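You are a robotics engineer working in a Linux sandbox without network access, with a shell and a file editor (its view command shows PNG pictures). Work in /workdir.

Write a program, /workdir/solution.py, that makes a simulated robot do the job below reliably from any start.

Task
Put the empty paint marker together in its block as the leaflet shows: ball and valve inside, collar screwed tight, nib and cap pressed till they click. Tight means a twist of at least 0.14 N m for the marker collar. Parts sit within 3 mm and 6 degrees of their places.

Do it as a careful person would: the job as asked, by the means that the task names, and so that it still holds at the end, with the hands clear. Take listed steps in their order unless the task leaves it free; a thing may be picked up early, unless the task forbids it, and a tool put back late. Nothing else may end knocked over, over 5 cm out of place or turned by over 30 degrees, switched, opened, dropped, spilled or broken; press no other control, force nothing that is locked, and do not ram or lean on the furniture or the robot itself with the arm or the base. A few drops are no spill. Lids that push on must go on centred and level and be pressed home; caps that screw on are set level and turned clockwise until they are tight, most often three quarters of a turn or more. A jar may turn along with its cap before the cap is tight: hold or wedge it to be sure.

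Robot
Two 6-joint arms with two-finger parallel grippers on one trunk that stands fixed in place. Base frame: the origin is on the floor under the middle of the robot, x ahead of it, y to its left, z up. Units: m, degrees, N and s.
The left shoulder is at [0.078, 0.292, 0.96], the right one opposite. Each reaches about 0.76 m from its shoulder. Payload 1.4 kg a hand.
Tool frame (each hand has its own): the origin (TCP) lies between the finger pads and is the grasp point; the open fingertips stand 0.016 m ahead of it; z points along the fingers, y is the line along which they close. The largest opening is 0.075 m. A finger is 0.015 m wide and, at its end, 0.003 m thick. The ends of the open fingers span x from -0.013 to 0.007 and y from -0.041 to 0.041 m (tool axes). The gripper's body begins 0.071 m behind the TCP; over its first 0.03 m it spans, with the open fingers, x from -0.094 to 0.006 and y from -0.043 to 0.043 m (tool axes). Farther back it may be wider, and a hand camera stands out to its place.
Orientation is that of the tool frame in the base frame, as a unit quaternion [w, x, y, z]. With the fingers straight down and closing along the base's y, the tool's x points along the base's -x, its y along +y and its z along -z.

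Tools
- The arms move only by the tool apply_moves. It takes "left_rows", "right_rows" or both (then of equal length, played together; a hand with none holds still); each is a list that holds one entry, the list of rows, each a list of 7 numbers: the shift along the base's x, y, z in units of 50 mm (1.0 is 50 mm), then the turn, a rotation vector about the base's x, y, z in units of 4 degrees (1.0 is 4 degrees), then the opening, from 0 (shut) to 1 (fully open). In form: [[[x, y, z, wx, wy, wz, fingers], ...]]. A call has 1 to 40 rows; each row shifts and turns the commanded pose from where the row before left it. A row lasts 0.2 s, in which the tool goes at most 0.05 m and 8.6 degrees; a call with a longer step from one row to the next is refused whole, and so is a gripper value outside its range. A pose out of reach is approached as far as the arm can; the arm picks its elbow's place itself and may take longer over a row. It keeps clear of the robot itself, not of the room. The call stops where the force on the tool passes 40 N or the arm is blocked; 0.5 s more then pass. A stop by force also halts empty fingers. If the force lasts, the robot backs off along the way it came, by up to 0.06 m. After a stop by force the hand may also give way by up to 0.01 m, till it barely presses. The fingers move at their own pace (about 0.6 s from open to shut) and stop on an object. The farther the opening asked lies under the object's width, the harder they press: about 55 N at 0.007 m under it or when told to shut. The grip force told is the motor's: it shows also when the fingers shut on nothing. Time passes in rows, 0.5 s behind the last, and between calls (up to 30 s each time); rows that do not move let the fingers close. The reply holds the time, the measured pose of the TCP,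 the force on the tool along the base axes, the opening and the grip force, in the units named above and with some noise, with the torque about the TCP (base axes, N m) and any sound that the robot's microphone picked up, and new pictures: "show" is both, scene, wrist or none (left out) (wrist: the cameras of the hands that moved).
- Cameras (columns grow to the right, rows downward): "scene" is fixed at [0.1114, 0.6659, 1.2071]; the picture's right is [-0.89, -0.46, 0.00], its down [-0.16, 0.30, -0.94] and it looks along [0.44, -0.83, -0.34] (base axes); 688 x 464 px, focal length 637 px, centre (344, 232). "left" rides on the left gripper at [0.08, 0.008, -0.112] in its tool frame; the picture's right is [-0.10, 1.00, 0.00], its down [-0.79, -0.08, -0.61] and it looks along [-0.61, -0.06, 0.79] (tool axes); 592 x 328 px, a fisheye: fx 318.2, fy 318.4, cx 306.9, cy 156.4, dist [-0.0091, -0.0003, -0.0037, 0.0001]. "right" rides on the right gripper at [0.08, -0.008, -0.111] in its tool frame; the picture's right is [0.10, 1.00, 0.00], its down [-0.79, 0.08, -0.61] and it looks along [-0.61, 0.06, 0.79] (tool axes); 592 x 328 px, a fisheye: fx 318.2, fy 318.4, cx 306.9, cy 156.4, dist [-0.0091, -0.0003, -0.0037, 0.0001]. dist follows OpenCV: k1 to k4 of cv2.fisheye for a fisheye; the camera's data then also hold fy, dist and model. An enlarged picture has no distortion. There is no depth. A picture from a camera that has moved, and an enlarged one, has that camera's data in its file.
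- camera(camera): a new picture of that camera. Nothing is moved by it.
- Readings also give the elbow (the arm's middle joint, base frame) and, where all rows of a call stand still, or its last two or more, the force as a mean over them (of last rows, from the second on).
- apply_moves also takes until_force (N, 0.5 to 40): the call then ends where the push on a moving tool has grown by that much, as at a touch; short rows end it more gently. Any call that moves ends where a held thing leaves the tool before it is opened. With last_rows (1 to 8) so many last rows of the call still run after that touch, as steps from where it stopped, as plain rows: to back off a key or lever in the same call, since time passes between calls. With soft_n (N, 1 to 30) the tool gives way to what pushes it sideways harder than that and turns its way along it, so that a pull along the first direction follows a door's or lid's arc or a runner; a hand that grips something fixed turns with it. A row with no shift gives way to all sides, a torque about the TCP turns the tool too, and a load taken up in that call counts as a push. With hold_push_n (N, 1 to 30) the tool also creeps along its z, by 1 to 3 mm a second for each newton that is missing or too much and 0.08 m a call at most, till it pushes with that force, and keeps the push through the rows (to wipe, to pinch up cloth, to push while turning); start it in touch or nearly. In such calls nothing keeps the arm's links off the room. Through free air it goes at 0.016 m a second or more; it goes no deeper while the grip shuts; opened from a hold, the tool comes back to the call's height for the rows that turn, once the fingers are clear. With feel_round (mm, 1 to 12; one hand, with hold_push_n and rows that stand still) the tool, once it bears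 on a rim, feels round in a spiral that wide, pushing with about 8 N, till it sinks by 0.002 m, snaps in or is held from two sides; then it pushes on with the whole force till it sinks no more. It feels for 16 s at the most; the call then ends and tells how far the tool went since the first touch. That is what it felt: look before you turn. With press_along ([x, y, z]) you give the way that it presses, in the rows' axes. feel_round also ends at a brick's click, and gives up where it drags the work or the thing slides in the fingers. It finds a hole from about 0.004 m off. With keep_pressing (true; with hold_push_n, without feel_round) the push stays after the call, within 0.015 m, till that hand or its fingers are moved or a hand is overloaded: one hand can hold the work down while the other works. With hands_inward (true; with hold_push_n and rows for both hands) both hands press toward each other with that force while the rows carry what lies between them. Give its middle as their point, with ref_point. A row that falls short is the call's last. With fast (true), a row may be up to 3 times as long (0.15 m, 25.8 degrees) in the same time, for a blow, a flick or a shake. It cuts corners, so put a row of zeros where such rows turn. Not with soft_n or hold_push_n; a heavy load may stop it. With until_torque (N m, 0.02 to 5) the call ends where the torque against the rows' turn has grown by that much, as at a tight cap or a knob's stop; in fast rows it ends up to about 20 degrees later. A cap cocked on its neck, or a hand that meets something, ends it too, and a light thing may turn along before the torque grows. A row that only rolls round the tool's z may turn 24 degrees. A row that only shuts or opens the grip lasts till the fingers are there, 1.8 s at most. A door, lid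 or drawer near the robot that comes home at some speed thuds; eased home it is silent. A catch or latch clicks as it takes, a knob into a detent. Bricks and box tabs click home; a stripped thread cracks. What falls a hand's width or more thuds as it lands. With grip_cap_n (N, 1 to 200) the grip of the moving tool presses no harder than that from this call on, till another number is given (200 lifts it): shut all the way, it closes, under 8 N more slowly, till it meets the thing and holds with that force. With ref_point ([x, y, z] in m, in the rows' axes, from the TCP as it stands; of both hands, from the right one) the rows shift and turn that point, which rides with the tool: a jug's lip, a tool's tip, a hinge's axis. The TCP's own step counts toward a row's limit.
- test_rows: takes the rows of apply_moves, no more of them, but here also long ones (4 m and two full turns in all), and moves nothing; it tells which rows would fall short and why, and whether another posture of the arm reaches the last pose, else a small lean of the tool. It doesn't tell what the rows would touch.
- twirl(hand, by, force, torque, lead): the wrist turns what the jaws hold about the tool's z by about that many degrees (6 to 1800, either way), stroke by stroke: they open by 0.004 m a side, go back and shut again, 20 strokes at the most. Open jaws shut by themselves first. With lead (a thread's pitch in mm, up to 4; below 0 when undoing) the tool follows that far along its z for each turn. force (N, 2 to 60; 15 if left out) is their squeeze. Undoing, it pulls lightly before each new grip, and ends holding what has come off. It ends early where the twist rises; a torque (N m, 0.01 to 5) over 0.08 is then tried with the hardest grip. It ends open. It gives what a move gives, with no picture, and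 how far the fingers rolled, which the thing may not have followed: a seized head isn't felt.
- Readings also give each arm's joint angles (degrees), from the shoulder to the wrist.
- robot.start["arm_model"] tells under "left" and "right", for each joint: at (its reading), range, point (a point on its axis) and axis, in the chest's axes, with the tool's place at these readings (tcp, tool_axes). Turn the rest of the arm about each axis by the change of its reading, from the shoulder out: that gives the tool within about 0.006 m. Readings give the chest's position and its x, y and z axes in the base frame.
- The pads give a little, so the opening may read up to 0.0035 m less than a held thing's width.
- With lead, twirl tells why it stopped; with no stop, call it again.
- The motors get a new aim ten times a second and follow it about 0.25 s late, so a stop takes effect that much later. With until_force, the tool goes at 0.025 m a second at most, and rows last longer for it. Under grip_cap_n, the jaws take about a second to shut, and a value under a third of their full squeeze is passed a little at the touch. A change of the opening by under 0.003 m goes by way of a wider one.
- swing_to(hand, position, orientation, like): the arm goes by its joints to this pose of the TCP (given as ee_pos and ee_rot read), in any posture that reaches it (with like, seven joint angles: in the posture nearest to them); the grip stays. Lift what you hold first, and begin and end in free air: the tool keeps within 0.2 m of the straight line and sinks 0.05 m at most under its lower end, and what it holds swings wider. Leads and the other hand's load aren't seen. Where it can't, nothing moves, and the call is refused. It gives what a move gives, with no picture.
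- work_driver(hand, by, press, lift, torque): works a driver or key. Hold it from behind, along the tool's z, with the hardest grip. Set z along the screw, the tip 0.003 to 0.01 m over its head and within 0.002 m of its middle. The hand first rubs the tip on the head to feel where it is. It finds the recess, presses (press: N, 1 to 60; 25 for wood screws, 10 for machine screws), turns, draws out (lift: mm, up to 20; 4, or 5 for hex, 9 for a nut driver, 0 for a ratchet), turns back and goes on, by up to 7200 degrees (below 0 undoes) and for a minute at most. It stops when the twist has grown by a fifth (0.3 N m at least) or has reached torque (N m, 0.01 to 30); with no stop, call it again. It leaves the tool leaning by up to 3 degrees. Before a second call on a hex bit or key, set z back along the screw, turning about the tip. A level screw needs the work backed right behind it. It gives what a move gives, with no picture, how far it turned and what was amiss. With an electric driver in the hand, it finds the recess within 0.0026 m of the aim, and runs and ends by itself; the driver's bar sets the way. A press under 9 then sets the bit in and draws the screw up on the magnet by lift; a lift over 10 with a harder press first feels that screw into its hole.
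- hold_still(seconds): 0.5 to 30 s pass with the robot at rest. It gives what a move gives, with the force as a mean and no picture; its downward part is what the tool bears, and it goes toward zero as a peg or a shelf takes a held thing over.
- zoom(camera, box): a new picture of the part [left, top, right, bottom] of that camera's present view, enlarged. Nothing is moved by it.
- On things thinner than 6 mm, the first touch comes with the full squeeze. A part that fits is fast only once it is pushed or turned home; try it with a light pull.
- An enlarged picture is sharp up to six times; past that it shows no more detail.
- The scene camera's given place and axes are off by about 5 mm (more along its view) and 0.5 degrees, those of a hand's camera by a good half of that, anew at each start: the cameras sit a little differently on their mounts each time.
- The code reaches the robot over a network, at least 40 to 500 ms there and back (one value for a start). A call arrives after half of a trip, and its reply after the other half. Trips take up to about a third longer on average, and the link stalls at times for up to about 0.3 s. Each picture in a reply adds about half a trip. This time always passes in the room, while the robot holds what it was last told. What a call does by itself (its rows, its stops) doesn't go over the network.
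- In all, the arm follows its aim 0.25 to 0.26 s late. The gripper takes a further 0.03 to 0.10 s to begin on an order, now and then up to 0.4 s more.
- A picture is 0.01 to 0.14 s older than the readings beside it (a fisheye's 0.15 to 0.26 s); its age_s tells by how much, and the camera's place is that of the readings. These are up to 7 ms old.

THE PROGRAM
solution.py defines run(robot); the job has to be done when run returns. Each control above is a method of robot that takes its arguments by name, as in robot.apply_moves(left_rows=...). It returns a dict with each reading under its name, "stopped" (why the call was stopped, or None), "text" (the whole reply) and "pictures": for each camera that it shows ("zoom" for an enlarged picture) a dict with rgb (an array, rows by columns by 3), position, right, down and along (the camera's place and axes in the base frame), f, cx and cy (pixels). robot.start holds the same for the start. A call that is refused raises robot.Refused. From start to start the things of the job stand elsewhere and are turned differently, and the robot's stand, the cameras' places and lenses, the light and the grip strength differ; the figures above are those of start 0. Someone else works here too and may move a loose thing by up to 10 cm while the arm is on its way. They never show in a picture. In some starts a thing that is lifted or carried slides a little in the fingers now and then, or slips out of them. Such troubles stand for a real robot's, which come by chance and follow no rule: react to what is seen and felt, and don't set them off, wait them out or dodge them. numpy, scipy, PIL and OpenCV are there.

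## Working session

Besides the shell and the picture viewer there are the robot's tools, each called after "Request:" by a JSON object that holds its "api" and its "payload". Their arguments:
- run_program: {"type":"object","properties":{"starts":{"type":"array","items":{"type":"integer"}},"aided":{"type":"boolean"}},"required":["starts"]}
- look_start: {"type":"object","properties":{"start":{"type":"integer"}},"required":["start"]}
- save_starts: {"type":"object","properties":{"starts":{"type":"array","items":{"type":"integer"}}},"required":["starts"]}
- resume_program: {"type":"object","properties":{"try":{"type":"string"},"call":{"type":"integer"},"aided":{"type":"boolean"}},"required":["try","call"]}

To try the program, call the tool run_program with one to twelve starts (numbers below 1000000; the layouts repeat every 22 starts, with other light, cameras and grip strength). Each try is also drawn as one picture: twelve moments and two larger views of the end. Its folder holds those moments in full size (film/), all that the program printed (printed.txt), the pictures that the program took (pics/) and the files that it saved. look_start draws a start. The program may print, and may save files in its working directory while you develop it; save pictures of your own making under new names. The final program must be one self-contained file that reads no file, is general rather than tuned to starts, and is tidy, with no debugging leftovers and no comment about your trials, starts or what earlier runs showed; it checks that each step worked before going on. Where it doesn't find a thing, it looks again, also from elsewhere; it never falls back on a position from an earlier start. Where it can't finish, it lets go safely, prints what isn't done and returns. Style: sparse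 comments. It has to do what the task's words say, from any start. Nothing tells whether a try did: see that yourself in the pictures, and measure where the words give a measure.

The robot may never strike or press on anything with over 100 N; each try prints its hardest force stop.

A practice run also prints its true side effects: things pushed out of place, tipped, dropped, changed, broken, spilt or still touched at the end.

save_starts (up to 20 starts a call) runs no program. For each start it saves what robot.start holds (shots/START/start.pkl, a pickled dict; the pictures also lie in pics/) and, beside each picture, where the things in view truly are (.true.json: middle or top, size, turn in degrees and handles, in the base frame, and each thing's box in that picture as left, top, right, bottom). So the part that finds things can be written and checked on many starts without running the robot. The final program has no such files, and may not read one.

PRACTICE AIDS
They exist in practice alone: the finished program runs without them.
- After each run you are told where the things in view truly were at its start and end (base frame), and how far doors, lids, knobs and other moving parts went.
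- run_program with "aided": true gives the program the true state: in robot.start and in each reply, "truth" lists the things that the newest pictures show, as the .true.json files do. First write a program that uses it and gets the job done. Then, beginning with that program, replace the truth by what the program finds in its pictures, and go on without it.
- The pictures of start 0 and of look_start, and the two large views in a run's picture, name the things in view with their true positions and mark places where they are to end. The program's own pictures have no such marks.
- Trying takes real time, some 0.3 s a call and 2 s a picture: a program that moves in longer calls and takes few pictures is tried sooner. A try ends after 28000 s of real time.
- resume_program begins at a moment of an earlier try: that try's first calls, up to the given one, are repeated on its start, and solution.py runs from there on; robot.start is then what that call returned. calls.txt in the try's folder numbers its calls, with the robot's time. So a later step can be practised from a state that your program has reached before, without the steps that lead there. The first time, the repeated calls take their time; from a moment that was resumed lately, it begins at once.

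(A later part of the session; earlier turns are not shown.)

```bash
cd /workdir && cat dev/shapes.py dev/parts.py
```

```text
BOARD = (Shape().box((-200, -65, -18), (200, 65, 0), False).oblong(0, 0, 0, 400, 130)
         .box((-26, -26, 0), (26, 26, 36), False).oblong(0, 0, 36, 51.9, 51.9)
         .box((-100, -32, 0), (-70, -8, 12), False).oblong(-85, -20, 12, 29.9, 23.9).oblong(-85, -20, 12, 16.3, 11.3)
         .box((-174, 1, 0), (-146, 29, 8), False).oblong(-160, 15, 8, 27.9, 27.9).ring(7.7, 8, -160, 15)
         .solid(np.vstack([circle(8, z, 12, 85, -20) for z in (0, 1.4)])).ring(8.15, 1.4, 85, -20))
for _x, _y in itertools.product((-26, 26), repeat=2):
    BOARD.path((_x, _y, 2), (_x, _y, 35))
RING = Shape().solid(np.vstack([circle(8.5, z, 12, 85, -20) for z in (0, 1.4)]))
AROUND = Shape().box((-320, -190, -19), (320, 190, -18), False)
BARREL = (Shape().lathe((13, 36), (13, 46), (13, 81.9), (13, 89), rings=(1, 2))
          .lathe((9.6, 89), (9.6, 104), rings=(1,)))
STAND = (Shape().box((-60, -425, 800), (175, 425, 870), False)
         .solid(np.vstack([circle(35, z, 8, -20) for z in (870, 1500)])))
FINGER = ((16, -6, 2), (-9, -29, 6.5), (-36, -57, 18), (-51, -97, 24), (-68, -97, 24))


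@functools.lru_cache(maxsize=None)
def hand_shape(opening):
    """The hand in its tool frame, at an opening in mm."""
    shape = Shape().box((-94, -43, -86), (6, 43, -66), False)
    shape.solid(np.vstack([circle(30, z, 10, -44) for z in (-86, -200)]))
    for side in (-1, 1):
        for levels in zip(FINGER, FINGER[1:]):
            shape.solid([(x, side * (opening / 2 + y), z)
                         for z, heel, thick in levels for x in (6, heel) for y in (0, thick)])
    return shape


def finger_edges(opening):
    """The fingers' outline as the hand's own camera sees it, at an opening in mm."""
    shape = Shape()
    edges = (((6, 2.94, 14), (5.8, 6.76, -7)), ((6.2, 7.45, -12), (6, 20.5, -43)), ((-9, -0.4, 12), (-42.7, 1.5, -26)),
             ((4, 0, 16), (-4, 0, 16)))
    for side, edge in itertools.product((-1, 1), edges[:4 if opening > 20 else 2]):
        shape.path(*[(x, side * (opening / 2 + y), z) for x, y, z in edge])
    return shape


def leaflet_shape():
    """The stand in the frame of its printed face, with the sheet's edges and rules."""
    foot = np.array([(x, y, z) for x in (-210, 210) for y, z in ((-3, -5.2), (148.5, 257.2), (154, 255), (196, -5.2))])
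    shape = Shape().solid(foot @ LEAN[:3, :3]).oblong(0, 148.5, 0, 420, 297).ring(45, 0, *DISC[:2] / MM)
    for x in (-101, 0, 101):
        shape.path((x, 9, 0), (x, 268, 0))
    return shape.path((-202, 138, 0), (202, 138, 0))


LEAN = frame(rot([60 * DEG, 0, 0]), (0, 0, 0.0052))
DISC = np.array([0.152, 0.064, 0.0])
LEAFLET = leaflet_shape()
BEADS = unit([p for p in itertools.product((-1, 0, 1), repeat=3) if np.abs(p).sum() in (1, 3)]) * 1.1


class Part:
    """A loose part: origin in its foot, z up as it sits in the marker. Figures in mm and degrees."""

    def __init__(self, name, shape, waist, widths, lean, entry, seat, base=None):
        self.name, self.shape, self.base = name, shape, base
        self.length = shape.points[:, 2].max()
        self.middle = self.length / 2 * UP
        self.waist, self.widths, self.lean = waist * MM, np.array(widths) * MM, lean * DEG
        self.entry, self.seat = entry * MM, seat * MM


BALL = Part('ball', Shape().sphere(5.5), waist=5.5, widths=(11, 11), lean=0, entry=104, seat=2)
VALVE = Part('valve', Shape().lathe((4.8, 0), (7.1, 4), (7.1, 22), rings=(0, 1)).lathe((9.6, 22), (9.6, 24))
             .lathe((6, 24), (6, 33), rings=(1,)).lathe((3.5, 33), (3.5, 34.5)),
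             waist=23, widths=(19.2, 19.2), lean=82, entry=104, seat=82)
COLLAR = Part('collar', Shape().lathe((13.1, 0), (13.5, 1), (13.5, 19), (13, 20.1), rings=(0, 2, 3)).ring(10.4, 0)
              .lathe((11.3, 20.1), (10.87, 45)),
              waist=33, widths=(22.2, 22.2), lean=95, entry=106, seat=91)
NIB = Part('nib', Shape().solid([(i * x, j * y, z) for x, y, z in ((6, 3.5, 0), (7.5, 5, 1.5), (7.5, 5, 31), (7.5, 3.6, 34))
                                 for i in (-1, 1) for j in (-1, 1)], creases=True),
           waist=29.5, widths=(15, 10), lean=90, entry=45, seat=29.2, base=COLLAR)
CAP = Part('cap', Shape().lathe((13.8, 0), (13.72, 45.5), (12.6, 48)).ring(11.8, 0),
           waist=33, widths=(27.5, 27.5), lean=90, entry=63.5, seat=20, base=COLLAR)
PARTS = BALL, VALVE, COLLAR, NIB, CAP
SLOT = Shape().oblong(0, 0, 45, 15.8, 10.8)


# ---------------------------------------------------------------- finding the loose parts

Sighting = collections.namedtuple('Sighting', 'score part pose')
PALE, DARK, ORANGE, KNOWN = range(4)
TINT = {BALL: PALE, VALVE: PALE, COLLAR: DARK, NIB: PALE, CAP: ORANGE}
RAYS = circle(1.0, 0.0, 24)[:, :2]


def ramp(x, low, high):
    return np.clip((x - low) / (high - low), 0, 1)


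def tints(view, board, others):
    """Per pixel: whether something pale, dark or orange stands before the wood or the table, and whether that can be told."""
    log = np.log(view.soft + 12)
    tone = np.dstack([log[..., 0] - log[..., 1], log[..., 1] - log[..., 2], log.mean(-1)])
    covered = view.mask([(s, view.pose @ T) for s, T, _ in view.screens] + others + [(RING, board)])
    outline = cv2.blur(view.mask([(BOARD, board)]), (5, 5))
    known = (cv2.dilate(covered, np.ones((9, 9))) == 0) & (np.abs(outline - 0.5) > 0.49)
    wood = known & (outline > 0.5)
    table = known & ~wood & (view.mask([(AROUND, board)]) > 0)
    usual = np.float32([0.18, 0.29, 0.27])
    if table.sum() > 8000:
        tone -= np.median(tone[table][::7], 0)
    elif wood.sum() > 8000:
        tone -= np.median(tone[wood][::7], 0) - usual
    else:
        return np.zeros(known.shape + (4,), np.float32)
    red, yellow, light = cv2.split(tone)
    grain = np.median((red + yellow)[wood][::7]) if wood.sum() > 8000 else usual[:2].sum()
    plain = np.float32(table & (np.abs(red) + np.abs(yellow) < 0.05) & (np.abs(light) < 0.3))
    lighter = light - cv2.blur(light * plain, (71, 71)) / (cv2.blur(plain, (71, 71)) + 0.02)
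    odd = np.where(wood, ramp(grain - red - yellow, 0.06, 0.15),
                   np.maximum(ramp(red + yellow, 0.07, 0.14) * ramp(lighter, -0.45, -0.2), ramp(lighter, 0.06, 0.16)))
    orange = ramp(red, 0.4, 0.6)
    dark = ramp(-light, 0.6, 0.9) * (1 - orange)
    large = cv2.morphologyEx(orange, cv2.MORPH_OPEN, np.ones((int(0.009 * view.scale(board[:3, 3])) + 1,) * 2))
    return np.float32(np.dstack([np.maximum(odd, orange) * (1 - large) * (1 - dark), dark, orange, known]) * known[..., None])


def floor_at(points):
    """The height of the board or table under points given in the board's frame."""
    return np.where((np.abs(points[..., :2]) < [0.2005, 0.0655]).all(-1), 0.0, -0.018)


@functools.lru_cache(maxsize=None)
def stances(part):
    """The ways in which a part can rest, its middle over the origin: (how unlikely, its poses for each yaw)."""
    if part is BALL:
        return [(0.0, np.eye(4)[None])]
    lying = rot([0, part.lean, 0])
    ways = [(0.0, np.eye(3), 180 if part is NIB else 1), (0.0, lying, 360)]
    ways += [(0.02, lying @ rot(math.pi / 2 * UP), 360)] * (part is NIB)
    ways += [(0.1, rot([0, math.pi, 0]), 1)] * (part in (COLLAR, CAP))
    out = []
    for odds, R, span in ways:
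        T = frame(R, np.r_[-R[:2] @ part.middle, -(part.shape.points @ R[2]).min()])
        out.append((odds, np.array([level(0, 0, 0, yaw * DEG) @ T for yaw in range(0, span, 15)])))
    return out


def contrast(views, part, poses, shifts):
    """For each pose and shift: the part's tint inside its outline, less that just outside."""
    total = 0
    for view in views:
        middle = poses[:, :3, :3] @ part.middle + poses[:, :3, 3]
        centre = view.project(middle)[:, None]
        uv = view.project(part.shape.points @ poses[:, :3, :3].transpose(0, 2, 1) + poses[:, None, :3, 3]) - centre
        rim = ((uv @ RAYS.T).max(1)[:, None] / np.maximum(RAYS @ RAYS.T, 1e-6)).min(-1)
        radii = np.stack([0.3 * rim, 0.7 * rim, rim + 0.002 * view.scale(middle[0]) + 1], 1)
        probes = (centre[:, None] + radii[..., None] * RAYS).reshape(-1, 2)
        moves = view.project(middle[0] + shifts) - centre[0]
        seen = view.sample(view.tints, probes + moves[:, None])[..., [TINT[part], KNOWN]]
        total += seen.reshape(len(shifts), len(poses), 3, len(RAYS), 2).mean(3)
    share = total[..., 0] / (total[..., 1] + 0.1)
    return (share @ [0.4, 0.6, -1]).T


def blobs(views, board, tint, count):
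    """The spots on the bench at which most views show something small with that tint."""
    grid = lattice(0.45, 0.003).reshape(301, 301, 3)
    grid[..., 2] = floor_at(grid) + 0.007
    total = np.zeros((301, 301, 2), np.float32)
    for view in views:
        uv = view.project(apply(board, grid))
        total += view.sample(view.tints, uv)[..., [tint, KNOWN]] * view.inside(uv)[..., None]
    plan = cv2.GaussianBlur(total[..., 0] / (total[..., 1] + 0.15 * total[..., 1].max() + 1e-6), (0, 0), 1.2)
    plan = cv2.GaussianBlur(cv2.morphologyEx(plan, cv2.MORPH_TOPHAT, np.ones((25, 25))), (0, 0), 0.5 if tint == PALE else 2.5)
    peaks = np.argwhere((plan >= cv2.dilate(plan, np.ones((11, 11)))) & (plan > 0.2))
    return [grid[i, j] * [1, 1, 0] for i, j in sorted(peaks, key=lambda p: -plan[tuple(p)])[:count]]


def best_views(views, point, bodies, count):
    spots = point + BEADS * 0.008
    shares = [view.sees(spots, bodies).mean() for view in views]
    ranked = sorted(zip(shares, views), key=lambda pair: -pair[0] ** 2 * pair[1].scale(point))
    return [view for share, view in ranked if share > 0.4][:count]


def rest_fit(views, part, T, bodies, reaches=(0.004, 0.0012), step=5.0):
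    """Slides and turns a resting part till its edges lie on the pictures."""
    for reach in reaches:
        pivot = frame(None, part.middle)

        def place(x, middle=T @ pivot):
            return nudge(middle, x) @ inv(pivot)
        lean = 0.03 if abs(T[2, 2]) < 0.9 else 0.003
        fit = fit_edges([(view, part.shape, place) for view in views], [0.003, 0.003, 0.0001, lean, lean, 0.15], reach, bodies, step=step)
        T = place(fit.x)
    return T, float(fit.support @ fit.counts / (fit.counts.sum() + 3))


def sightings(views, board, bodies, part, spot):
    """What speaks for each way in which the part could rest near a spot of the board's frame, the best first."""
    spots = spot + lattice(0.006 if part is BALL else 0.015, 0.0015 if part is BALL else 0.0025)
    spots[:, 2] = floor_at(spots)
    spots = apply(board, spots)
    middle = spots[len(spots) // 2]
    views = best_views(views, middle + 0.012 * UP, bodies, 7)
    guesses, found = [], []
    for odds, poses in stances(part) if views else ():
        scores = contrast(views, part, shifted(poses, middle), spots - middle)
        first = scores.max(1).argmax()
        for k in {first, (first + 12) % len(poses)}:
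            guesses.append((scores[k].max(), odds, shifted(poses[k], spots[scores[k].argmax()])))
    for score, odds, T in guesses:
        if score > max(0.2, 0.7 * max(g[0] for g in guesses)):
            T, support = rest_fit(views[:5], part, T, bodies)
            found.append(Sighting(contrast(views, part, T[None], np.zeros((1, 3)))[0, 0] + support - odds, part, T))
    return sorted(found, key=lambda s: -s.score)


def detect(views, board, bodies, parts):
    """The best sighting of each part, no two in one place."""
    for view in views:
        view.tints = tints(view, board, [b for b in bodies if b[0] is not BOARD])
    spots = {tint: blobs(views, board, tint, 8 if tint == PALE else 3) for tint in {TINT[part] for part in parts}}
    seen = [s for part in parts for spot in spots[TINT[part]] for s in sightings(views, board, bodies, part, spot)]
    trace('sightings', seen)
    chosen = {}
    for s in sorted(seen, key=lambda s: -s.score):
        apart = [math.dist(apply(s.pose, s.part.middle), apply(o.pose, o.part.middle)) for o in chosen.values()]
        if s.part not in chosen and s.score > 0.8 and min(apart, default=1) > 0.014:
            chosen[s.part] = s
    return chosen
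```

```bash
cd /workdir && cat dev/find.py dev/arm.py
```

```text
# ---------------------------------------------------------------- finding the board and the leaflet

def hues(view):
    """Redness, yellowness and brightness of each pixel, against the grey that fills most of a picture."""
    log = np.log(view.soft + 12)
    red, yellow = log[..., 0] - log[..., 1], log[..., 1] - log[..., 2]
    bright = view.soft.mean(-1)
    grey = (np.abs(red) + np.abs(yellow) < 0.22) & (bright > 50)
    if grey.mean() > 0.03:
        red, yellow = red - np.median(red[grey]), yellow - np.median(yellow[grey])
    return red, yellow, bright


def level(x, y, z, yaw):
    return frame(rot(yaw * UP), (x, y, z))


def lattice(half, step):
    steps = np.arange(-half, half + step / 2, step)
    return np.array([(x, y, 0) for x in steps for y in steps])


def refine(views, shape, T, prior, reaches, others=(), step=7.0):
    for reach in reaches:
        fit = fit_edges([(v, shape, functools.partial(nudge, T)) for v in views], prior, reach, others, step=step)
        T = nudge(T, fit.x)
    return T, fit


def mean_support(fit):
    return float(fit.support @ fit.counts / (fit.counts.sum() + 10))


def locate_board(view, heights, expected=None):
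    """The board's pose as this view has it, and how well its edges agree."""
    red, yellow, bright = hues(view)
    wood = (red > 0.1) & (yellow > 0.22) & (red < yellow)
    vote = np.float32(wood) - np.float32((yellow < 0.15) & (bright > 55))
    cell, half = 0.006, 42
    grid = np.stack(np.meshgrid(np.arange(0, 1.0, cell), np.arange(-0.65, 0.65, cell), [0.0], indexing='ij'), -1)[:, :, 0]
    stamp = np.stack(np.meshgrid(*[np.arange(-half, half + 1) * cell] * 2, [0.0], indexing='ij'), -1)[:, :, 0]
    stamps = []
    for yaw in np.arange(0, 180, 3) * DEG:
        out = (np.abs(stamp @ rot(yaw * UP))[..., :2] - [0.205, 0.07]).max(-1)
        stamps.append((yaw, np.float32(out < 0) - np.float32((out > 0) & (out < 0.04))))
    guesses = []
    for z in heights:
        uv = view.project(grid + (z - 0.009) * UP)
        plan = view.sample(vote, uv) * view.inside(uv)
        matches = [(cv2.minMaxLoc(cv2.matchTemplate(plan, s, cv2.TM_CCORR))[1::2], yaw) for yaw, s in stamps]
        (score, (j, i)), yaw = max(matches)
        guesses.append((score, *grid[i + half, j + half, :2], z, yaw))
    best = None, 0.0
    for _, x, y, z, yaw in sorted(guesses)[-3:]:
        for turn, slide in itertools.product((0, math.pi), (0, -0.02, 0.02)):
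            if expected is not None and math.cos(yaw + turn - expected) < 0.9:
                continue
            T = level(x, y, z, yaw + turn) @ frame(None, (slide, 0, 0))
            T, fit = refine([view], BOARD, T, [0.02] * 3 + [0.04] * 3, (0.02, 0.008), [(BARREL, T)])
            if mean_support(fit) > best[1] and fit.counts[0] > 40:
                best = T, mean_support(fit)
    return best


def locate_leaflet(view, table, others):
    """The leaflet's pose, found from the orange disc on it, and how well its edges agree."""
    red, yellow, bright = hues(view)
    free = 1 - view.mask([(s, view.pose @ T) for s, T, _ in view.screens] + others)
    orange = np.float32((red > 0.4) & (red > yellow))
    paper = np.float32(bright * (np.abs(yellow) < 0.12)) / 255
    maps = np.dstack([(orange - 0.5) * free, paper * free, free])
    across = np.linspace(-0.2, 0.2, 21)
    probes = (np.vstack([circle(r, 0, 12) for r in (0.02, 0.038)]) + DISC, circle(0.056, 0) + DISC,
              np.array([(x, y, 0) for x in across for y in (0.015, 0.04, 0.135, 0.2)]),
              np.array([(x, y, 0) for x in across for y in (-0.015, -0.035)]))
    _, _, stats, middles = cv2.connectedComponentsWithStats(np.uint8(orange))
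    guesses = []
    for i in 1 + np.argsort(-stats[1:, cv2.CC_STAT_AREA])[:3]:
        ray = view.pose[:3, :3] @ np.r_[(middles[i] - view.centre) / view.f, 1]
        disc = view.pose[:3, 3] + ray * (table + apply(LEAN, DISC)[2] - view.pose[2, 3]) / min(ray[2], -0.05)
        discs = disc + lattice(0.06, 0.01)
        for yaw in np.arange(0, 360, 4) * DEG:
            R = rot(yaw * UP) @ LEAN[:3, :3]
            if R[:, 2] @ ray < 0:
                inner, outer, on, off = (view.sample(maps, view.project(discs[:, None] + (p - DISC) @ R.T)).mean(1)
                                         for p in probes)
                score = inner[:, 0] - outer[:, 0] + on[:, 1] / (on[:, 2] + 0.05) - off[:, 1] / (off[:, 2] + 0.05)
                guesses.append((score.max(), yaw, frame(R, discs[score.argmax()] - R @ DISC)))
    best = None, 0.0
    for _, _, T in sorted(guesses, key=lambda g: -g[0])[:14]:
        T, fit = refine([view], LEAFLET, T, [0.02, 0.02, 0.001, 0.003, 0.003, 0.08], (0.02, 0.008), others)
        if mean_support(fit) > best[1] and fit.counts[0] > 60:
            best = T, mean_support(fit)
    return best


# ---------------------------------------------------------------- one arm

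def camera_pose(picture):
    u, _, vt = np.linalg.svd(np.array([picture['right'], picture['down'], picture['along']]).T)
    return frame(u @ vt, picture['position'])


@functools.lru_cache(maxsize=None)
def hand_spheres(opening, eye):
    """Spheres (x, y, z, r) that cover the hand; its opening and its camera's y are in mm."""
    z, heel, thick = np.array(FINGER, float)[::-1].T
    rows = []
    for h in (16, 12, 8, 3, -3, -9, -17, -26, -36, -44, -51, -66):
        back, t = np.interp(h, z, heel), np.interp(h, z, thick)
        for x in np.linspace(6, back, int((6 - back) / (4 if h > 0 else 9)) + 1):
            rows += [(x, side * (opening / 2 + y), h, 0) for side in (-1, 1) for y in (0, t)]
    rows += [(x, y, -78, 12) for x in (-84, -64, -44, -24, -4) for y in (-34, -12, 12, 34)]
    rows += [(x, y, -62, 7) for x in range(-90, 1, 15) for y in (-36, 36)]
    rows += [(-44, 0, h, 33) for h in (-105, -130, -155, -180)] + [(-82, y, -100, 16) for y in (-8, 8)]
    return np.array(rows + [(x, eye * x / 80, -122, 10) for x in range(-5, 70, 14)] + [(87, eye, -122, 17)]) * MM


class Arm:
    """Moves one arm past its joints' friction and keeps a model of where its hand truly is."""

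    PLAY = np.array([[0.38, 1.2, 0.8, 0.95, 0.7, 0.65], [0.38, 1.55, 1.3, 1.0, 0.7, 0.7]]) * DEG
    STIFFNESS = np.array([80.0, 80.0, 80.0, 10.0, 10.0, 10.0])
    SCATTER = np.array([0.07, 0.12, 0.14, 0.09, 0.06, 0.06]) * DEG
    BIAS = np.r_[np.array([1.5, 1.0, 1.0, 2.5, 2.0, 2.5]) * DEG, [0.0012] * 3, [0.3 * DEG] * 3, [0.012] * 3,
                 0.02, 0.02, 0.05, 0.05]

    def __init__(self, robot, name):
        start = robot.start
        self.robot, self.name = robot, name
        self.kin = Kinematics(start['arm_model'][name], np.round(start['chest position'], 3))
        self.heard = []
        self.read(start)
        self.command, self.aim = self.kin.fk(self.q), self.q
        self.jaw = self.opening
        self.play, self.kick = self.PLAY.copy(), np.tile([2.4, 1.6, 1.5, 1.5, 1.6, 1.65], (2, 1))
        self.mount = inv(self.command) @ camera_pose(start['pictures'][name])
        self.bias, self.doubt = np.zeros(len(self.BIAS)), np.diag(self.BIAS ** 2)
        self.checked_at = self.q
        self.load = self.mate = None

    def read(self, reply):
        self.q = read_joints(self.kin, reply, self.name)
        self.opening, self.squeeze = reply[self.name + '_opening'], reply[self.name + '_finger_force']
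        self.force = np.array(reply.get(self.name + '_mean force', reply[self.name + '_force']))
        self.torque = np.array(reply[self.name + '_torque'])
        self.reply = reply

    def pose(self, q=None, bias=None):
        q, b = self.q if q is None else q, self.bias if bias is None else bias
        sag = np.r_[0, b[15:], 0] * (self.kin.jacobian(q)[1][2] + [0, 0.42, 0.28, 0.06, 0, 0])
        return frame(None, b[12:15]) @ self.kin.fk(q + b[:6] + sag) @ nudge(np.eye(4), b[6:12])

    def reach(self, T, margin=4 * DEG):
        """Rough joint readings for a true pose, or None if it is out of reach."""
        b = self.bias
        q = self.kin.rough_ik(frame(None, -b[12:15]) @ T @ inv(nudge(np.eye(4), b[6:12])))
        if q is None:
            return None
        q = q - b[:6]
        return q if self.slack(q) > margin else None

    def slack(self, q):
        """How far a posture is from the joints' ends, a straight elbow and a folded wrist."""
        kin = self.kin
        return min((q - kin.low).min(), (kin.high - q).min(), (q[2] + kin.bend - 8 * DEG) / 3,
                   (math.pi / 2 - abs(q[4] - math.pi / 2)) / 3)

    def joints(self, T, q):
        for _ in range(4):
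            J = self.kin.jacobian(q + self.bias[:6])[1]
            q = q + np.linalg.solve(J.T @ J + 1e-5 * np.eye(6), J.T @ gap(self.pose(q), T))
        return np.clip(q, self.kin.low + DEG, self.kin.high - DEG)

    def spheres(self, q, opening, load=None):
        T, _, p = self.kin.chain(q + self.bias[:6])
        wrist = apply(T, self.kin.wrist)
        links = np.vstack([np.linspace(p[1], p[2], 5)[1:], np.linspace(p[2], p[3], 6)[1:],
                           wrist + 0.06 * unit(p[4] - wrist)]) + self.bias[12:15]
        T = frame(None, self.bias[12:15]) @ T @ nudge(np.eye(4), self.bias[6:12])
        hand = hand_spheres(round(opening / MM), 8 if self.name == 'left' else -8)
        if load:
            hand = np.vstack([hand, np.pad(apply(load[1], load[0].shape.points[::2]), ((0, 0), (0, 1)))])
        return np.vstack([np.c_[links, np.full(len(links), 0.047)], np.c_[apply(T, hand[:, :3]), hand[:, 3]]])

    def camera_model(self):
        """The camera's pose, how it depends on the biases, and its covariance."""
        C = self.pose() @ self.mount
        H = np.stack([gap(C, self.pose(None, self.bias + d) @ self.mount) / 1e-4
                      for d in np.eye(len(self.bias)) * 1e-4], 1)
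        drift = min(np.linalg.norm(self.q - self.checked_at), 0.7)
        self.doubt[:6, :6] += np.eye(6) * drift * (0.06 * DEG) ** 2
        self.checked_at = self.q
        J = H[:, :6]
        return C, H, H @ self.doubt @ H.T + J @ J.T * (0.04 * DEG) ** 2 + np.diag([1e-8] * 6)

    def correct(self, H, S, shift, info):
        gain = self.doubt @ H.T @ np.linalg.inv(S)
        self.bias = self.bias + gain @ shift
        self.doubt = self.doubt - gain @ (S - np.linalg.inv(np.linalg.inv(S) + info)) @ gain.T

    def send(self, aims, **options):
        """Plays joint aims, one to a row. Returns why the call was stopped, if it was."""
        rows = []
        for q in aims:
            T = self.kin.fk(np.clip(q, self.kin.low + 0.3 * DEG, self.kin.high - 0.3 * DEG))
            d = gap(self.command, T)
            n = int(max(np.linalg.norm(d[:3]) / 0.045, np.linalg.norm(d[3:]) / (8 * DEG))) + 1
            rows += [[*(d[:3] / 0.05 / n), *(d[3:] / (4 * DEG) / n), float(np.clip(self.jaw / FULL, 0, 1))]] * n
            self.command = T
        self.aim = aims[-1]
        for i in range(0, len(rows), 40):
            reply = self.robot.apply_moves(**{self.name + '_rows': [rows[i:i + 40]]}, **options)
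            self.read(reply)
            self.mate.read(reply)
            trace('sent', self, reply)
            if reply['stopped']:
                self.command, self.aim = self.kin.fk(self.q), self.q
                return reply['stopped']
        return None

    def lead(self, way):
        """How far each joint's aim has to run ahead of it to move it that way, or to leave it at rest."""
        ahead, behind = self.play
        return (ahead - behind + np.sign(way) * (ahead + behind)) / 2

    def follow(self, path, rest=True):
        """Runs along joint waypoints, leading each joint by its dead band, then lets the joints rest."""
        start, aims, way = self.q, [], np.zeros(6)
        for before, q in zip([start] + path, path):
            way = np.where(np.abs(q - before) > 0.02 * DEG, np.sign(q - before), way)
            aims.append(q + self.lead(way))
        stopped = self.send(aims + aims[-1:] * 2 + [path[-1] + self.lead(0)] * rest)
        if rest and not stopped:
            short = np.clip((path[-1] - self.q) * way, -0.6 * DEG, 0.6 * DEG)
            for j in np.flatnonzero((path[-1] - start) * way > 0.5 * DEG):
                self.play[int(way[j] < 0), j] += 0.35 * short[j]
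            self.play = np.clip(self.play, 0.4 * self.PLAY, 1.6 * self.PLAY)
        return stopped

    def effort(self, q, point):
        """The offsets of the joints' aims that press down on a point with one newton."""
        J = self.kin.jacobian(q + self.bias[:6])[1]
        return J.T @ np.r_[-UP, np.cross(UP, point - self.pose(q)[:3, 3])] / self.STIFFNESS

    def tap(self, dq):
        """Shifts joints by less than their dead band, with one short pulse."""
        start, rest, side = self.q, self.lead(0), (np.int8(dq < 0), np.arange(6))
        self.send([start + rest + (self.lead(dq) - rest) * self.kick[side] + 1.3 * dq, start + rest])
        share = np.clip((self.q - start) / (dq + 1e-9), 0, 2.5)
        self.kick[side] = np.clip(self.kick[side] + (dq != 0) * 0.13 * (1 - share), 0.9, 3.0)

    def line(self, T, pace=0.008):
        """Joint waypoints of a straight move to a true pose."""
        start = self.pose()
        d = gap(start, T)
        n = int(max(np.linalg.norm(d[:3]) / pace, np.linalg.norm(d[3:]) / (pace * 8))) + 1
        path = [self.q]
        for t in np.linspace(0, 1, n + 1)[1:]:
            path.append(self.joints(nudge(start, d * t), path[-1]))
        return path[1:]

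    def glide(self, T, pace=0.008):
        return self.follow(self.line(T, pace))

    def settle(self, T, point=(0, 0, 0), across=0.0005, height=0.001, turn=1.5 * DEG, tries=12):
        """Brings a point of the hand to its place, each time with as few joints as will do."""
        weight = 1 / np.array([across, across, height, turn, turn, turn])
        tip = frame(None, point)
        for attempt in range(tries + 1):
            now = self.pose()
            error = gap(now @ tip, T @ tip) * weight
            size = max(np.linalg.norm(error[:2]), abs(error[2]), np.linalg.norm(error[3:]))
            if size < 1 or attempt == tries:
                break
            J = self.kin.jacobian(self.q + self.bias[:6])[1]
            J[:3] += np.cross(J[3:].T, now[:3, :3] @ tip[:3, 3]).T
            J *= weight[:, None]
            options = []
            for used in itertools.product((0.0, 1.0), repeat=6):
                A = J * used
                dq = np.linalg.solve(A.T @ A + np.eye(6) / (5 * DEG) ** 2, A.T @ error)
                cost = ((A @ dq - error) ** 2).sum() + ((A * self.SCATTER) ** 2).sum() + dq @ dq / (5 * DEG) ** 2
                options.append((cost, used, dq))
            dq = min(options[1:])[2]
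            if np.abs(dq).max() < 0.7 * DEG and abs(dq[0]) < 0.15 * DEG:
                self.tap(dq)
            elif self.follow([self.q + dq]):
                break
        trace('settled', self, attempt, error / weight)
        return size

    def grip(self, opening, force=None):
        self.jaw = opening
        self.send([self.aim] * 2, **({} if force is None else {'grip_cap_n': force}))

    def relax(self, opening):
        """Takes the strain out of the joints, then opens the fingers."""
        self.send([self.q + self.lead(0)])
        self.grip(opening, 200)
```

```bash
cd /workdir && cat dev/bench.py dev/survey.py
```

```text
# ---------------------------------------------------------------- the bench: looking and moving about

HOME = np.array([-8, 5, 80, 70, 90, 0]) * DEG
BERTH = np.array([0.02, 0.058, 0.035])


class Trouble(Exception):
    """A step did not work out."""


def tool_axes(azimuth, tilt):
    """Fingers down, then raised by tilt toward the azimuth, the camera underneath."""
    return rot(azimuth * UP) @ rot([0, math.pi - tilt, 0])


def bearing(v):
    return math.atan2(v[1], v[0])


def wrap(angle, period=2 * math.pi):
    return (angle + period / 2) % period - period / 2


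def spacing(a, b):
    """The least distance between two sets of spheres, told up to 0.04 m."""
    for _ in range(2):
        low, high = (b[:, :3] - b[:, 3:]).min(0), (b[:, :3] + b[:, 3:]).max(0)
        a, b = b, a[np.maximum(low - a[:, :3], a[:, :3] - high).max(1) - a[:, 3] < 0.04]
        if not len(b):
            return 0.04
    return min(0.04, (cdist(a[:, :3], b[:, :3]) - a[:, 3:] - b[:, 3]).min())


class Bench:
    def __init__(self, robot):
        self.robot = robot
        self.lenses = robot.start['pictures']
        self.arms = left, right = Arm(robot, 'left'), Arm(robot, 'right')
        left.mate, right.mate = right, left
        self.scene = camera_pose(robot.start['pictures']['scene'])
        self.board = self.barrel = self.leaflet = None
        self.table = min(arm.pose()[2, 3] for arm in self.arms) - 0.07
        self.scene_doubt = np.eye(6) * 1e-4
        self.places, self.fitted = {}, {}

    def base(self, part):
        return self.barrel @ self.fitted[part.base] if part.base else self.barrel

    def bodies(self, without=()):
        fixed = [(BOARD, self.board), (BARREL, self.barrel), (LEAFLET, self.leaflet)]
        parts = [*self.places.items()] + [(part, self.barrel @ T) for part, T in self.fitted.items()]
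        loose = [(part.shape, T) for part, T in parts if part not in without]
        return [(shape, T) for shape, T in fixed + loose if T is not None and shape not in without]

    def obstacles(self, arm, without=(), partner=True):
        """A function that tells how far an arm's spheres stay from things, from the surfaces and from the other arm."""
        solids = []
        for shape, T in self.bodies(without) + [(STAND, np.eye(4))]:
            berth = {STAND: 0.012, LEAFLET: 0.002}.get(shape, 0.0)
            for k, (points, planes) in enumerate(zip(shape.pieces, shape.planes)):
                points, normals = apply(T, points), planes[:, :3] @ T[:3, :3].T
                solids.append((points.min(0), points.max(0), normals.T, planes[:, 3] - normals @ T[:3, 3], berth,
                               int(shape is BOARD and k == 0)))
        low, high = (np.array([s[i] for s in solids]) for i in (0, 1))
        mate = arm.mate
        theirs = mate.spheres(mate.q, mate.opening, mate.load)

        def clearance(spheres):
            p, r = spheres[:, :3], spheres[:, 3]
            least = np.array([0.04, min(0.06, (p[:, 2] - r).min() - self.table), 0.1])
            boxes = np.maximum(low - p[:, None], p[:, None] - high).max(-1) - r[:, None]
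            for (_, _, normals, offsets, berth, k), box in zip(solids, boxes.T):
                near = box < least[k] + berth
                if near.any():
                    inner = (p[near] @ normals + offsets).max(1) - r[near]
                    least[k] = min(least[k], np.maximum(inner, box[near]).min() - berth)
            if partner:
                least[2] = spacing(spheres, theirs)
            return least
        return clearance

    def route(self, arm, goal, opening):
        """Joint waypoints of a way to a posture that keeps its distance from everything, or None."""
        clearance = self.obstacles(arm)
        ends = [(q, clearance(arm.spheres(q, opening, arm.load))) for q in (arm.q, goal)]
        slack = min(0.0, arm.slack(arm.q), arm.slack(goal)) - 1e-6

        def clear(q):
            need = np.min([BERTH] + [room + 0.03 * np.abs(q - end).max() for end, room in ends], 0)
            return arm.slack(q) > slack and (clearance(arm.spheres(q, opening, arm.load)) > 0.9 * need - 0.001).all()

        def stretch(a, b):
            steps = np.linspace(a, b, int(np.abs(a - b).max() / (2.5 * DEG)) + 2)
            n = sum(1 for _ in itertools.takewhile(clear, steps[1:]))
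            return steps[n], n == len(steps) - 1

        def hints():
            yield from (goal, arm.q)
            for lift, back in ((0.04, 0), (0, 0.05), (0.08, 0.03), (0.03, 0.1), (0.15, 0.05)):
                for q, _ in ends:
                    T = arm.pose(q)
                    yield arm.reach(shifted(T, lift * UP - back * T[:3, 2]))
            rng = np.random.default_rng(1)
            for _ in range(300):
                yield rng.dirichlet([0.5] * 3) @ [arm.q, goal, HOME] + rng.normal(size=6) * [12, 12, 18, 20, 20, 20] * DEG

        trees = [[arm.q]], [[goal]]
        for i, q in enumerate(hints()):
            if q is None:
                continue
            for tree in (trees[i % 2], trees[1 - i % 2]):
                branch = min(tree, key=lambda way: np.abs(way[-1] - q).sum())
                q, joined = stretch(branch[-1], q)
                tree.append(branch + [q])
            if joined:
                way, short = trees[0][-1] + trees[1][-1][-2::-1], []
                while len(way) > 1:
                    way = way[next(k for k in range(len(way) - 1, 0, -1) if k == 1 or stretch(way[0], way[k])[1]):]
                    short.append(way[0])
                return short
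        return None

    def travel(self, arm, goal, opening=None):
        opening = arm.opening if opening is None or arm.load else opening
        way = self.route(arm, goal, max(opening, arm.opening))
        if way is None:
            raise Trouble(f'no clear way for the {arm.name} arm')
        if not arm.load:
            arm.jaw = opening
        path = []
        for a, b in zip([arm.q] + way, way):
            span = max(np.abs(b - a).max() / (5 * DEG), math.dist(arm.pose(a)[:3, 3], arm.pose(b)[:3, 3]) / 0.022)
            if span > 0.01:
                path += [a + (b - a) * (1 - math.cos(t)) / 2 for t in np.linspace(0, math.pi, int(span) + 3)[1:]]
        stopped = arm.follow(path) if path else None
        if stopped:
            raise Trouble(f'the {arm.name} arm was stopped: {stopped}')

    def park(self, arm):
        if np.abs(arm.q - HOME).max() > 3 * DEG:
            self.travel(arm, HOME)

    def vantages(self, arm, target, distance, pitch, azimuth=None, opening=0.0, without=()):
        """Postures from which a hand's camera sees a point past its fingertips, the best first."""
        radial = bearing(target - arm.kin.point[0])
        wanted = radial if azimuth is None else azimuth
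        options = []
        for turn, p, d in itertools.product(np.arange(-120, 121, 15) * DEG, np.arange(15, 86, 10) * DEG,
                                            (distance, distance + 0.04, distance + 0.09)):
            R = tool_axes(radial + turn, p - AIM)
            T = frame(R, target - R @ (arm.mount[:3, 3] + d * np.array([-math.sin(AIM), 0, math.cos(AIM)])))
            q = arm.reach(T, 5 * DEG)
            if q is not None:
                cost = (wrap(radial + turn - wanted) / 0.7) ** 2 + ((p - pitch) / 0.35) ** 2 + (d - distance) / 0.06
                options.append((cost, len(options), q, T))
        clearance, bodies = self.obstacles(arm), self.bodies(without) + [(STAND, np.eye(4))]
        spots = target + np.vstack([np.eye(3), -np.eye(3)[:2]]) * 0.012
        scored = []
        for cost, i, q, T in sorted(options)[:60]:
            if (clearance(arm.spheres(q, opening)) > BERTH).all():
                eye = apply(T, arm.mount[:3, 3])
                hidden = np.any([s.hides(apply(inv(P), eye), apply(inv(P), spots), -0.001) for s, P in bodies], 0)
                scored.append((cost + 8 * hidden.mean(), i, q))
        return [q for _, _, q in sorted(scored)]

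    def go_look(self, arm, target, distance, pitch, azimuth=None, opening=0.0, without=()):
        for q in self.vantages(arm, target, distance, pitch, azimuth, opening, without)[:4]:
            if self.route(arm, q, max(opening, arm.opening)):
                self.travel(arm, q, opening)
                return True
        return False

    def screens(self, own):
        out = [(STAND, np.eye(4), 0.01)]
        for arm in self.arms:
            out.append((hand_shape(round(arm.opening / MM)), arm.pose(), 0.0012 if arm is own else 0.002))
            if arm is not own:
                links = arm.spheres(arm.q, 0.0)
                shape = Shape()
                for ends in ((0, 3), (3, 8), (8, 9), (-1, -1), (-2, -7)):
                    shape.solid(np.vstack([links[i, :3] + links[i, 3] * BEADS for i in ends]) / MM)
                out.append((shape, np.eye(4), 0.0))
        return out

    def picture(self, arm, target=None, size=0.05, side=0):
        """An enlarged picture round a point or of one side, by a hand's camera or (arm None) the scene camera."""
        name, C = (arm.name, arm.pose() @ arm.mount) if arm else ('scene', self.scene)
        lens = self.lenses[name]
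        limit = np.array(lens['rgb'].shape[1::-1], float)
        middle, half = limit / 2 * (1 + side), limit[1] / 2
        if target is not None:
            local = apply(inv(C), target)
            off = math.hypot(*local[:2]) + 1e-9
            spread = math.atan2(off, local[2]) / off if arm else 1 / local[2]
            middle = np.array([lens['cx'], lens['cy']]) + lens['f'] * spread * local[:2]
            half = np.clip(lens['f'] * math.atan(size / np.linalg.norm(local)), limit[0] / 14, half)
        middle = np.clip(middle, half, limit - half)
        reply = self.robot.zoom(camera=name, box=[float(b) for b in (*(middle - half), *(middle + half))])
        return View(reply['pictures']['zoom'], C, self.screens(arm))

    def register(self, arm, view):
        """Fits a picture's camera pose to the board, and learns the arm's true pose from it."""
        C, H, S = arm.camera_model() if arm else (self.scene, None, self.scene_doubt)
        view.pose = C
        ray = C[:3, :3] @ unit(np.r_[view.size / 2 - view.centre, view.f])
        lever = np.c_[np.eye(3), np.cross(np.eye(3), ray * (C[2, 3] - self.table) / max(-ray[2], 0.4)).T]
        spread = math.sqrt(np.linalg.eigvalsh(lever @ S @ lever.T)[-1]) + 0.0004
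        fits = []
        for wide in (3, 6, 10):
            fits.append(fit_edges([(view, BOARD, lambda x: C @ inv(nudge(C, x)) @ self.board)], S, wide * spread,
                                  self.bodies(), 2 + (wide * spread > 0.005)))
            if fits[-1].support[0] > 0.75 or fits[-1].counts[0] < 60:
                break
        fit = max(fits, key=mean_support)
        trace('registered', arm, view, fit)
        if mean_support(fit) < 0.52:
            return False
        view.pose = nudge(C, fit.x)
        if arm:
            arm.correct(H, S, fit.x, fit.info)
        else:
            self.scene = view.pose
            self.scene_doubt = np.linalg.inv(np.linalg.inv(S) + fit.info) + np.eye(6) * 1e-8
        return True

    def anchor(self, arm, view):
        """Registers a picture whose pose is only roughly known."""
        seen, support = locate_board(view, self.board[2, 3] + np.arange(-0.03, 0.031, 0.015), bearing(self.board[:3, 0]))
        if support < 0.6:
            return False
        true = self.board @ inv(seen) @ view.pose
        if arm:
            arm.doubt = np.diag(arm.BIAS ** 2)
            for _ in range(2):
                C, H, S = arm.camera_model()
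                arm.correct(H, S, gap(C, true), np.zeros((6, 6)))
        else:
            self.scene, self.scene_doubt = true, np.eye(6) * 1e-4
        return self.register(arm, view)

    def look(self, arm, target=None, size=0.05):
        view = self.picture(arm, target, size)
        view.known = self.register(arm, view)
        return view

    def set_board(self, seen):
        self.board = level(*seen[:3, 3], bearing(seen[:3, 0]))
        self.barrel, self.table = self.board.copy(), seen[2, 3] - 0.018

    def find_fingers(self, arm):
        """Finds where the camera sits on the hand, from the fingers at three openings."""
        shots = []
        for opening in (75, 30, 10):
            arm.grip(opening * MM)
            view = self.picture(arm, apply(arm.pose(), (-0.01, 0, 0)), 0.06)
            view.pose, view.screens = arm.mount, []
            shots.append((view, finger_edges(opening)))
        for start in [np.zeros(3), *BEADS * 0.006]:
            T = frame(None, start)
            for reach in (0.012, 0.004, 0.001):
                fit = fit_edges([(*shot, functools.partial(nudge, T)) for shot in shots], [0.005] * 3 + [0.002] * 3, reach)
                T = nudge(T, fit.x)
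            if mean_support(fit) > 0.68:
                arm.mount = inv(T) @ arm.mount
                return True
        return False


# ---------------------------------------------------------------- getting to know the bench

class Scout:
    def __init__(self, bench):
        self.bench = bench

    def overviews(self):
        bench = self.bench
        yield None, View(bench.lenses['scene'], bench.scene, bench.screens(None))
        for arm in bench.arms:
            bench.park(arm)
        yield None, View(bench.robot.camera(camera='scene')['pictures']['scene'], bench.scene, bench.screens(None))
        for arm, side in itertools.product(bench.arms, (-1, 1)):
            yield arm, bench.picture(arm, side=side)

    def find_furniture(self):
        bench = self.bench
        for eye, view in self.overviews():
            seen, support = locate_board(view, np.arange(0.68, 0.85, 0.02))
            if support < 0.62:
                continue
            if bench.board is None:
                bench.set_board(seen)
            view.pose = bench.board @ inv(seen) @ view.pose
            leaflet, support = locate_leaflet(view, bench.table, bench.bodies())
            if support > 0.6:
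                bench.leaflet = leaflet
                return
        raise Trouble('the board and its leaflet were not found')

    def panorama(self, eye):
        bench = self.bench
        view = bench.picture(eye, *([] if eye else [bench.board[:3, 3], 0.25]))
        if not (bench.register(eye, view) or bench.anchor(eye, view)):
            return []
        halves = [bench.picture(eye, side=side) if eye else bench.picture(None, apply(bench.board, (0.14 * side, 0, 0)), 0.2)
                  for side in (-1, 1)]
        for half in halves:
            half.pose = view.pose
        return halves

    def tour(self, arm, stations):
        """Pictures from stations (x and y on the board, distance, pitch, turn from straight ahead)."""
        bench, views = self.bench, []
        bench.park(arm.mate)
        for x, y, distance, pitch, turn in stations:
            target = apply(bench.board, (x, y, 0))
            azimuth = bearing(target - arm.kin.point[0]) + turn * DEG
            if bench.go_look(arm, target, distance, pitch * DEG, azimuth, without=[BOARD, BARREL, *PARTS]):
                views += self.panorama(arm)
        return views

    def prepare(self):
        bench, views = self.bench, []
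        self.find_furniture()
        for arm in bench.arms:
            bench.park(arm.mate)
            for pitch, turn in ((35, 0), (20, 30), (45, -30)):
                bench.go_look(arm, bench.board[:3, 3], 0.42, pitch * DEG, bearing(bench.board[:3, 3] - arm.kin.point[0]) + turn * DEG)
                if bench.find_fingers(arm) and bench.anchor(arm, bench.picture(arm)):
                    break
            else:
                raise Trouble(f'the {arm.name} hand could not be placed by its camera')
            views += self.tour(arm, ((-0.12, 0, 0.34, 28, -25), (0.12, 0, 0.34, 28, 25), (0, 0, 0.27, 58, 30), (0, 0, 0.27, 52, -30)))
        bench.park(arm)
        views += self.panorama(None)
        T = bench.leaflet
        bench.leaflet, fit = refine(views, LEAFLET, T, [0.01, 0.01, 0.001, 0.003, 0.003, 0.03], (0.012, 0.003), bench.bodies(), 14.0)
        trace('note', 'leaflet', gap(T, bench.leaflet) * 1000, mean_support(fit), len(views))
        return views
```

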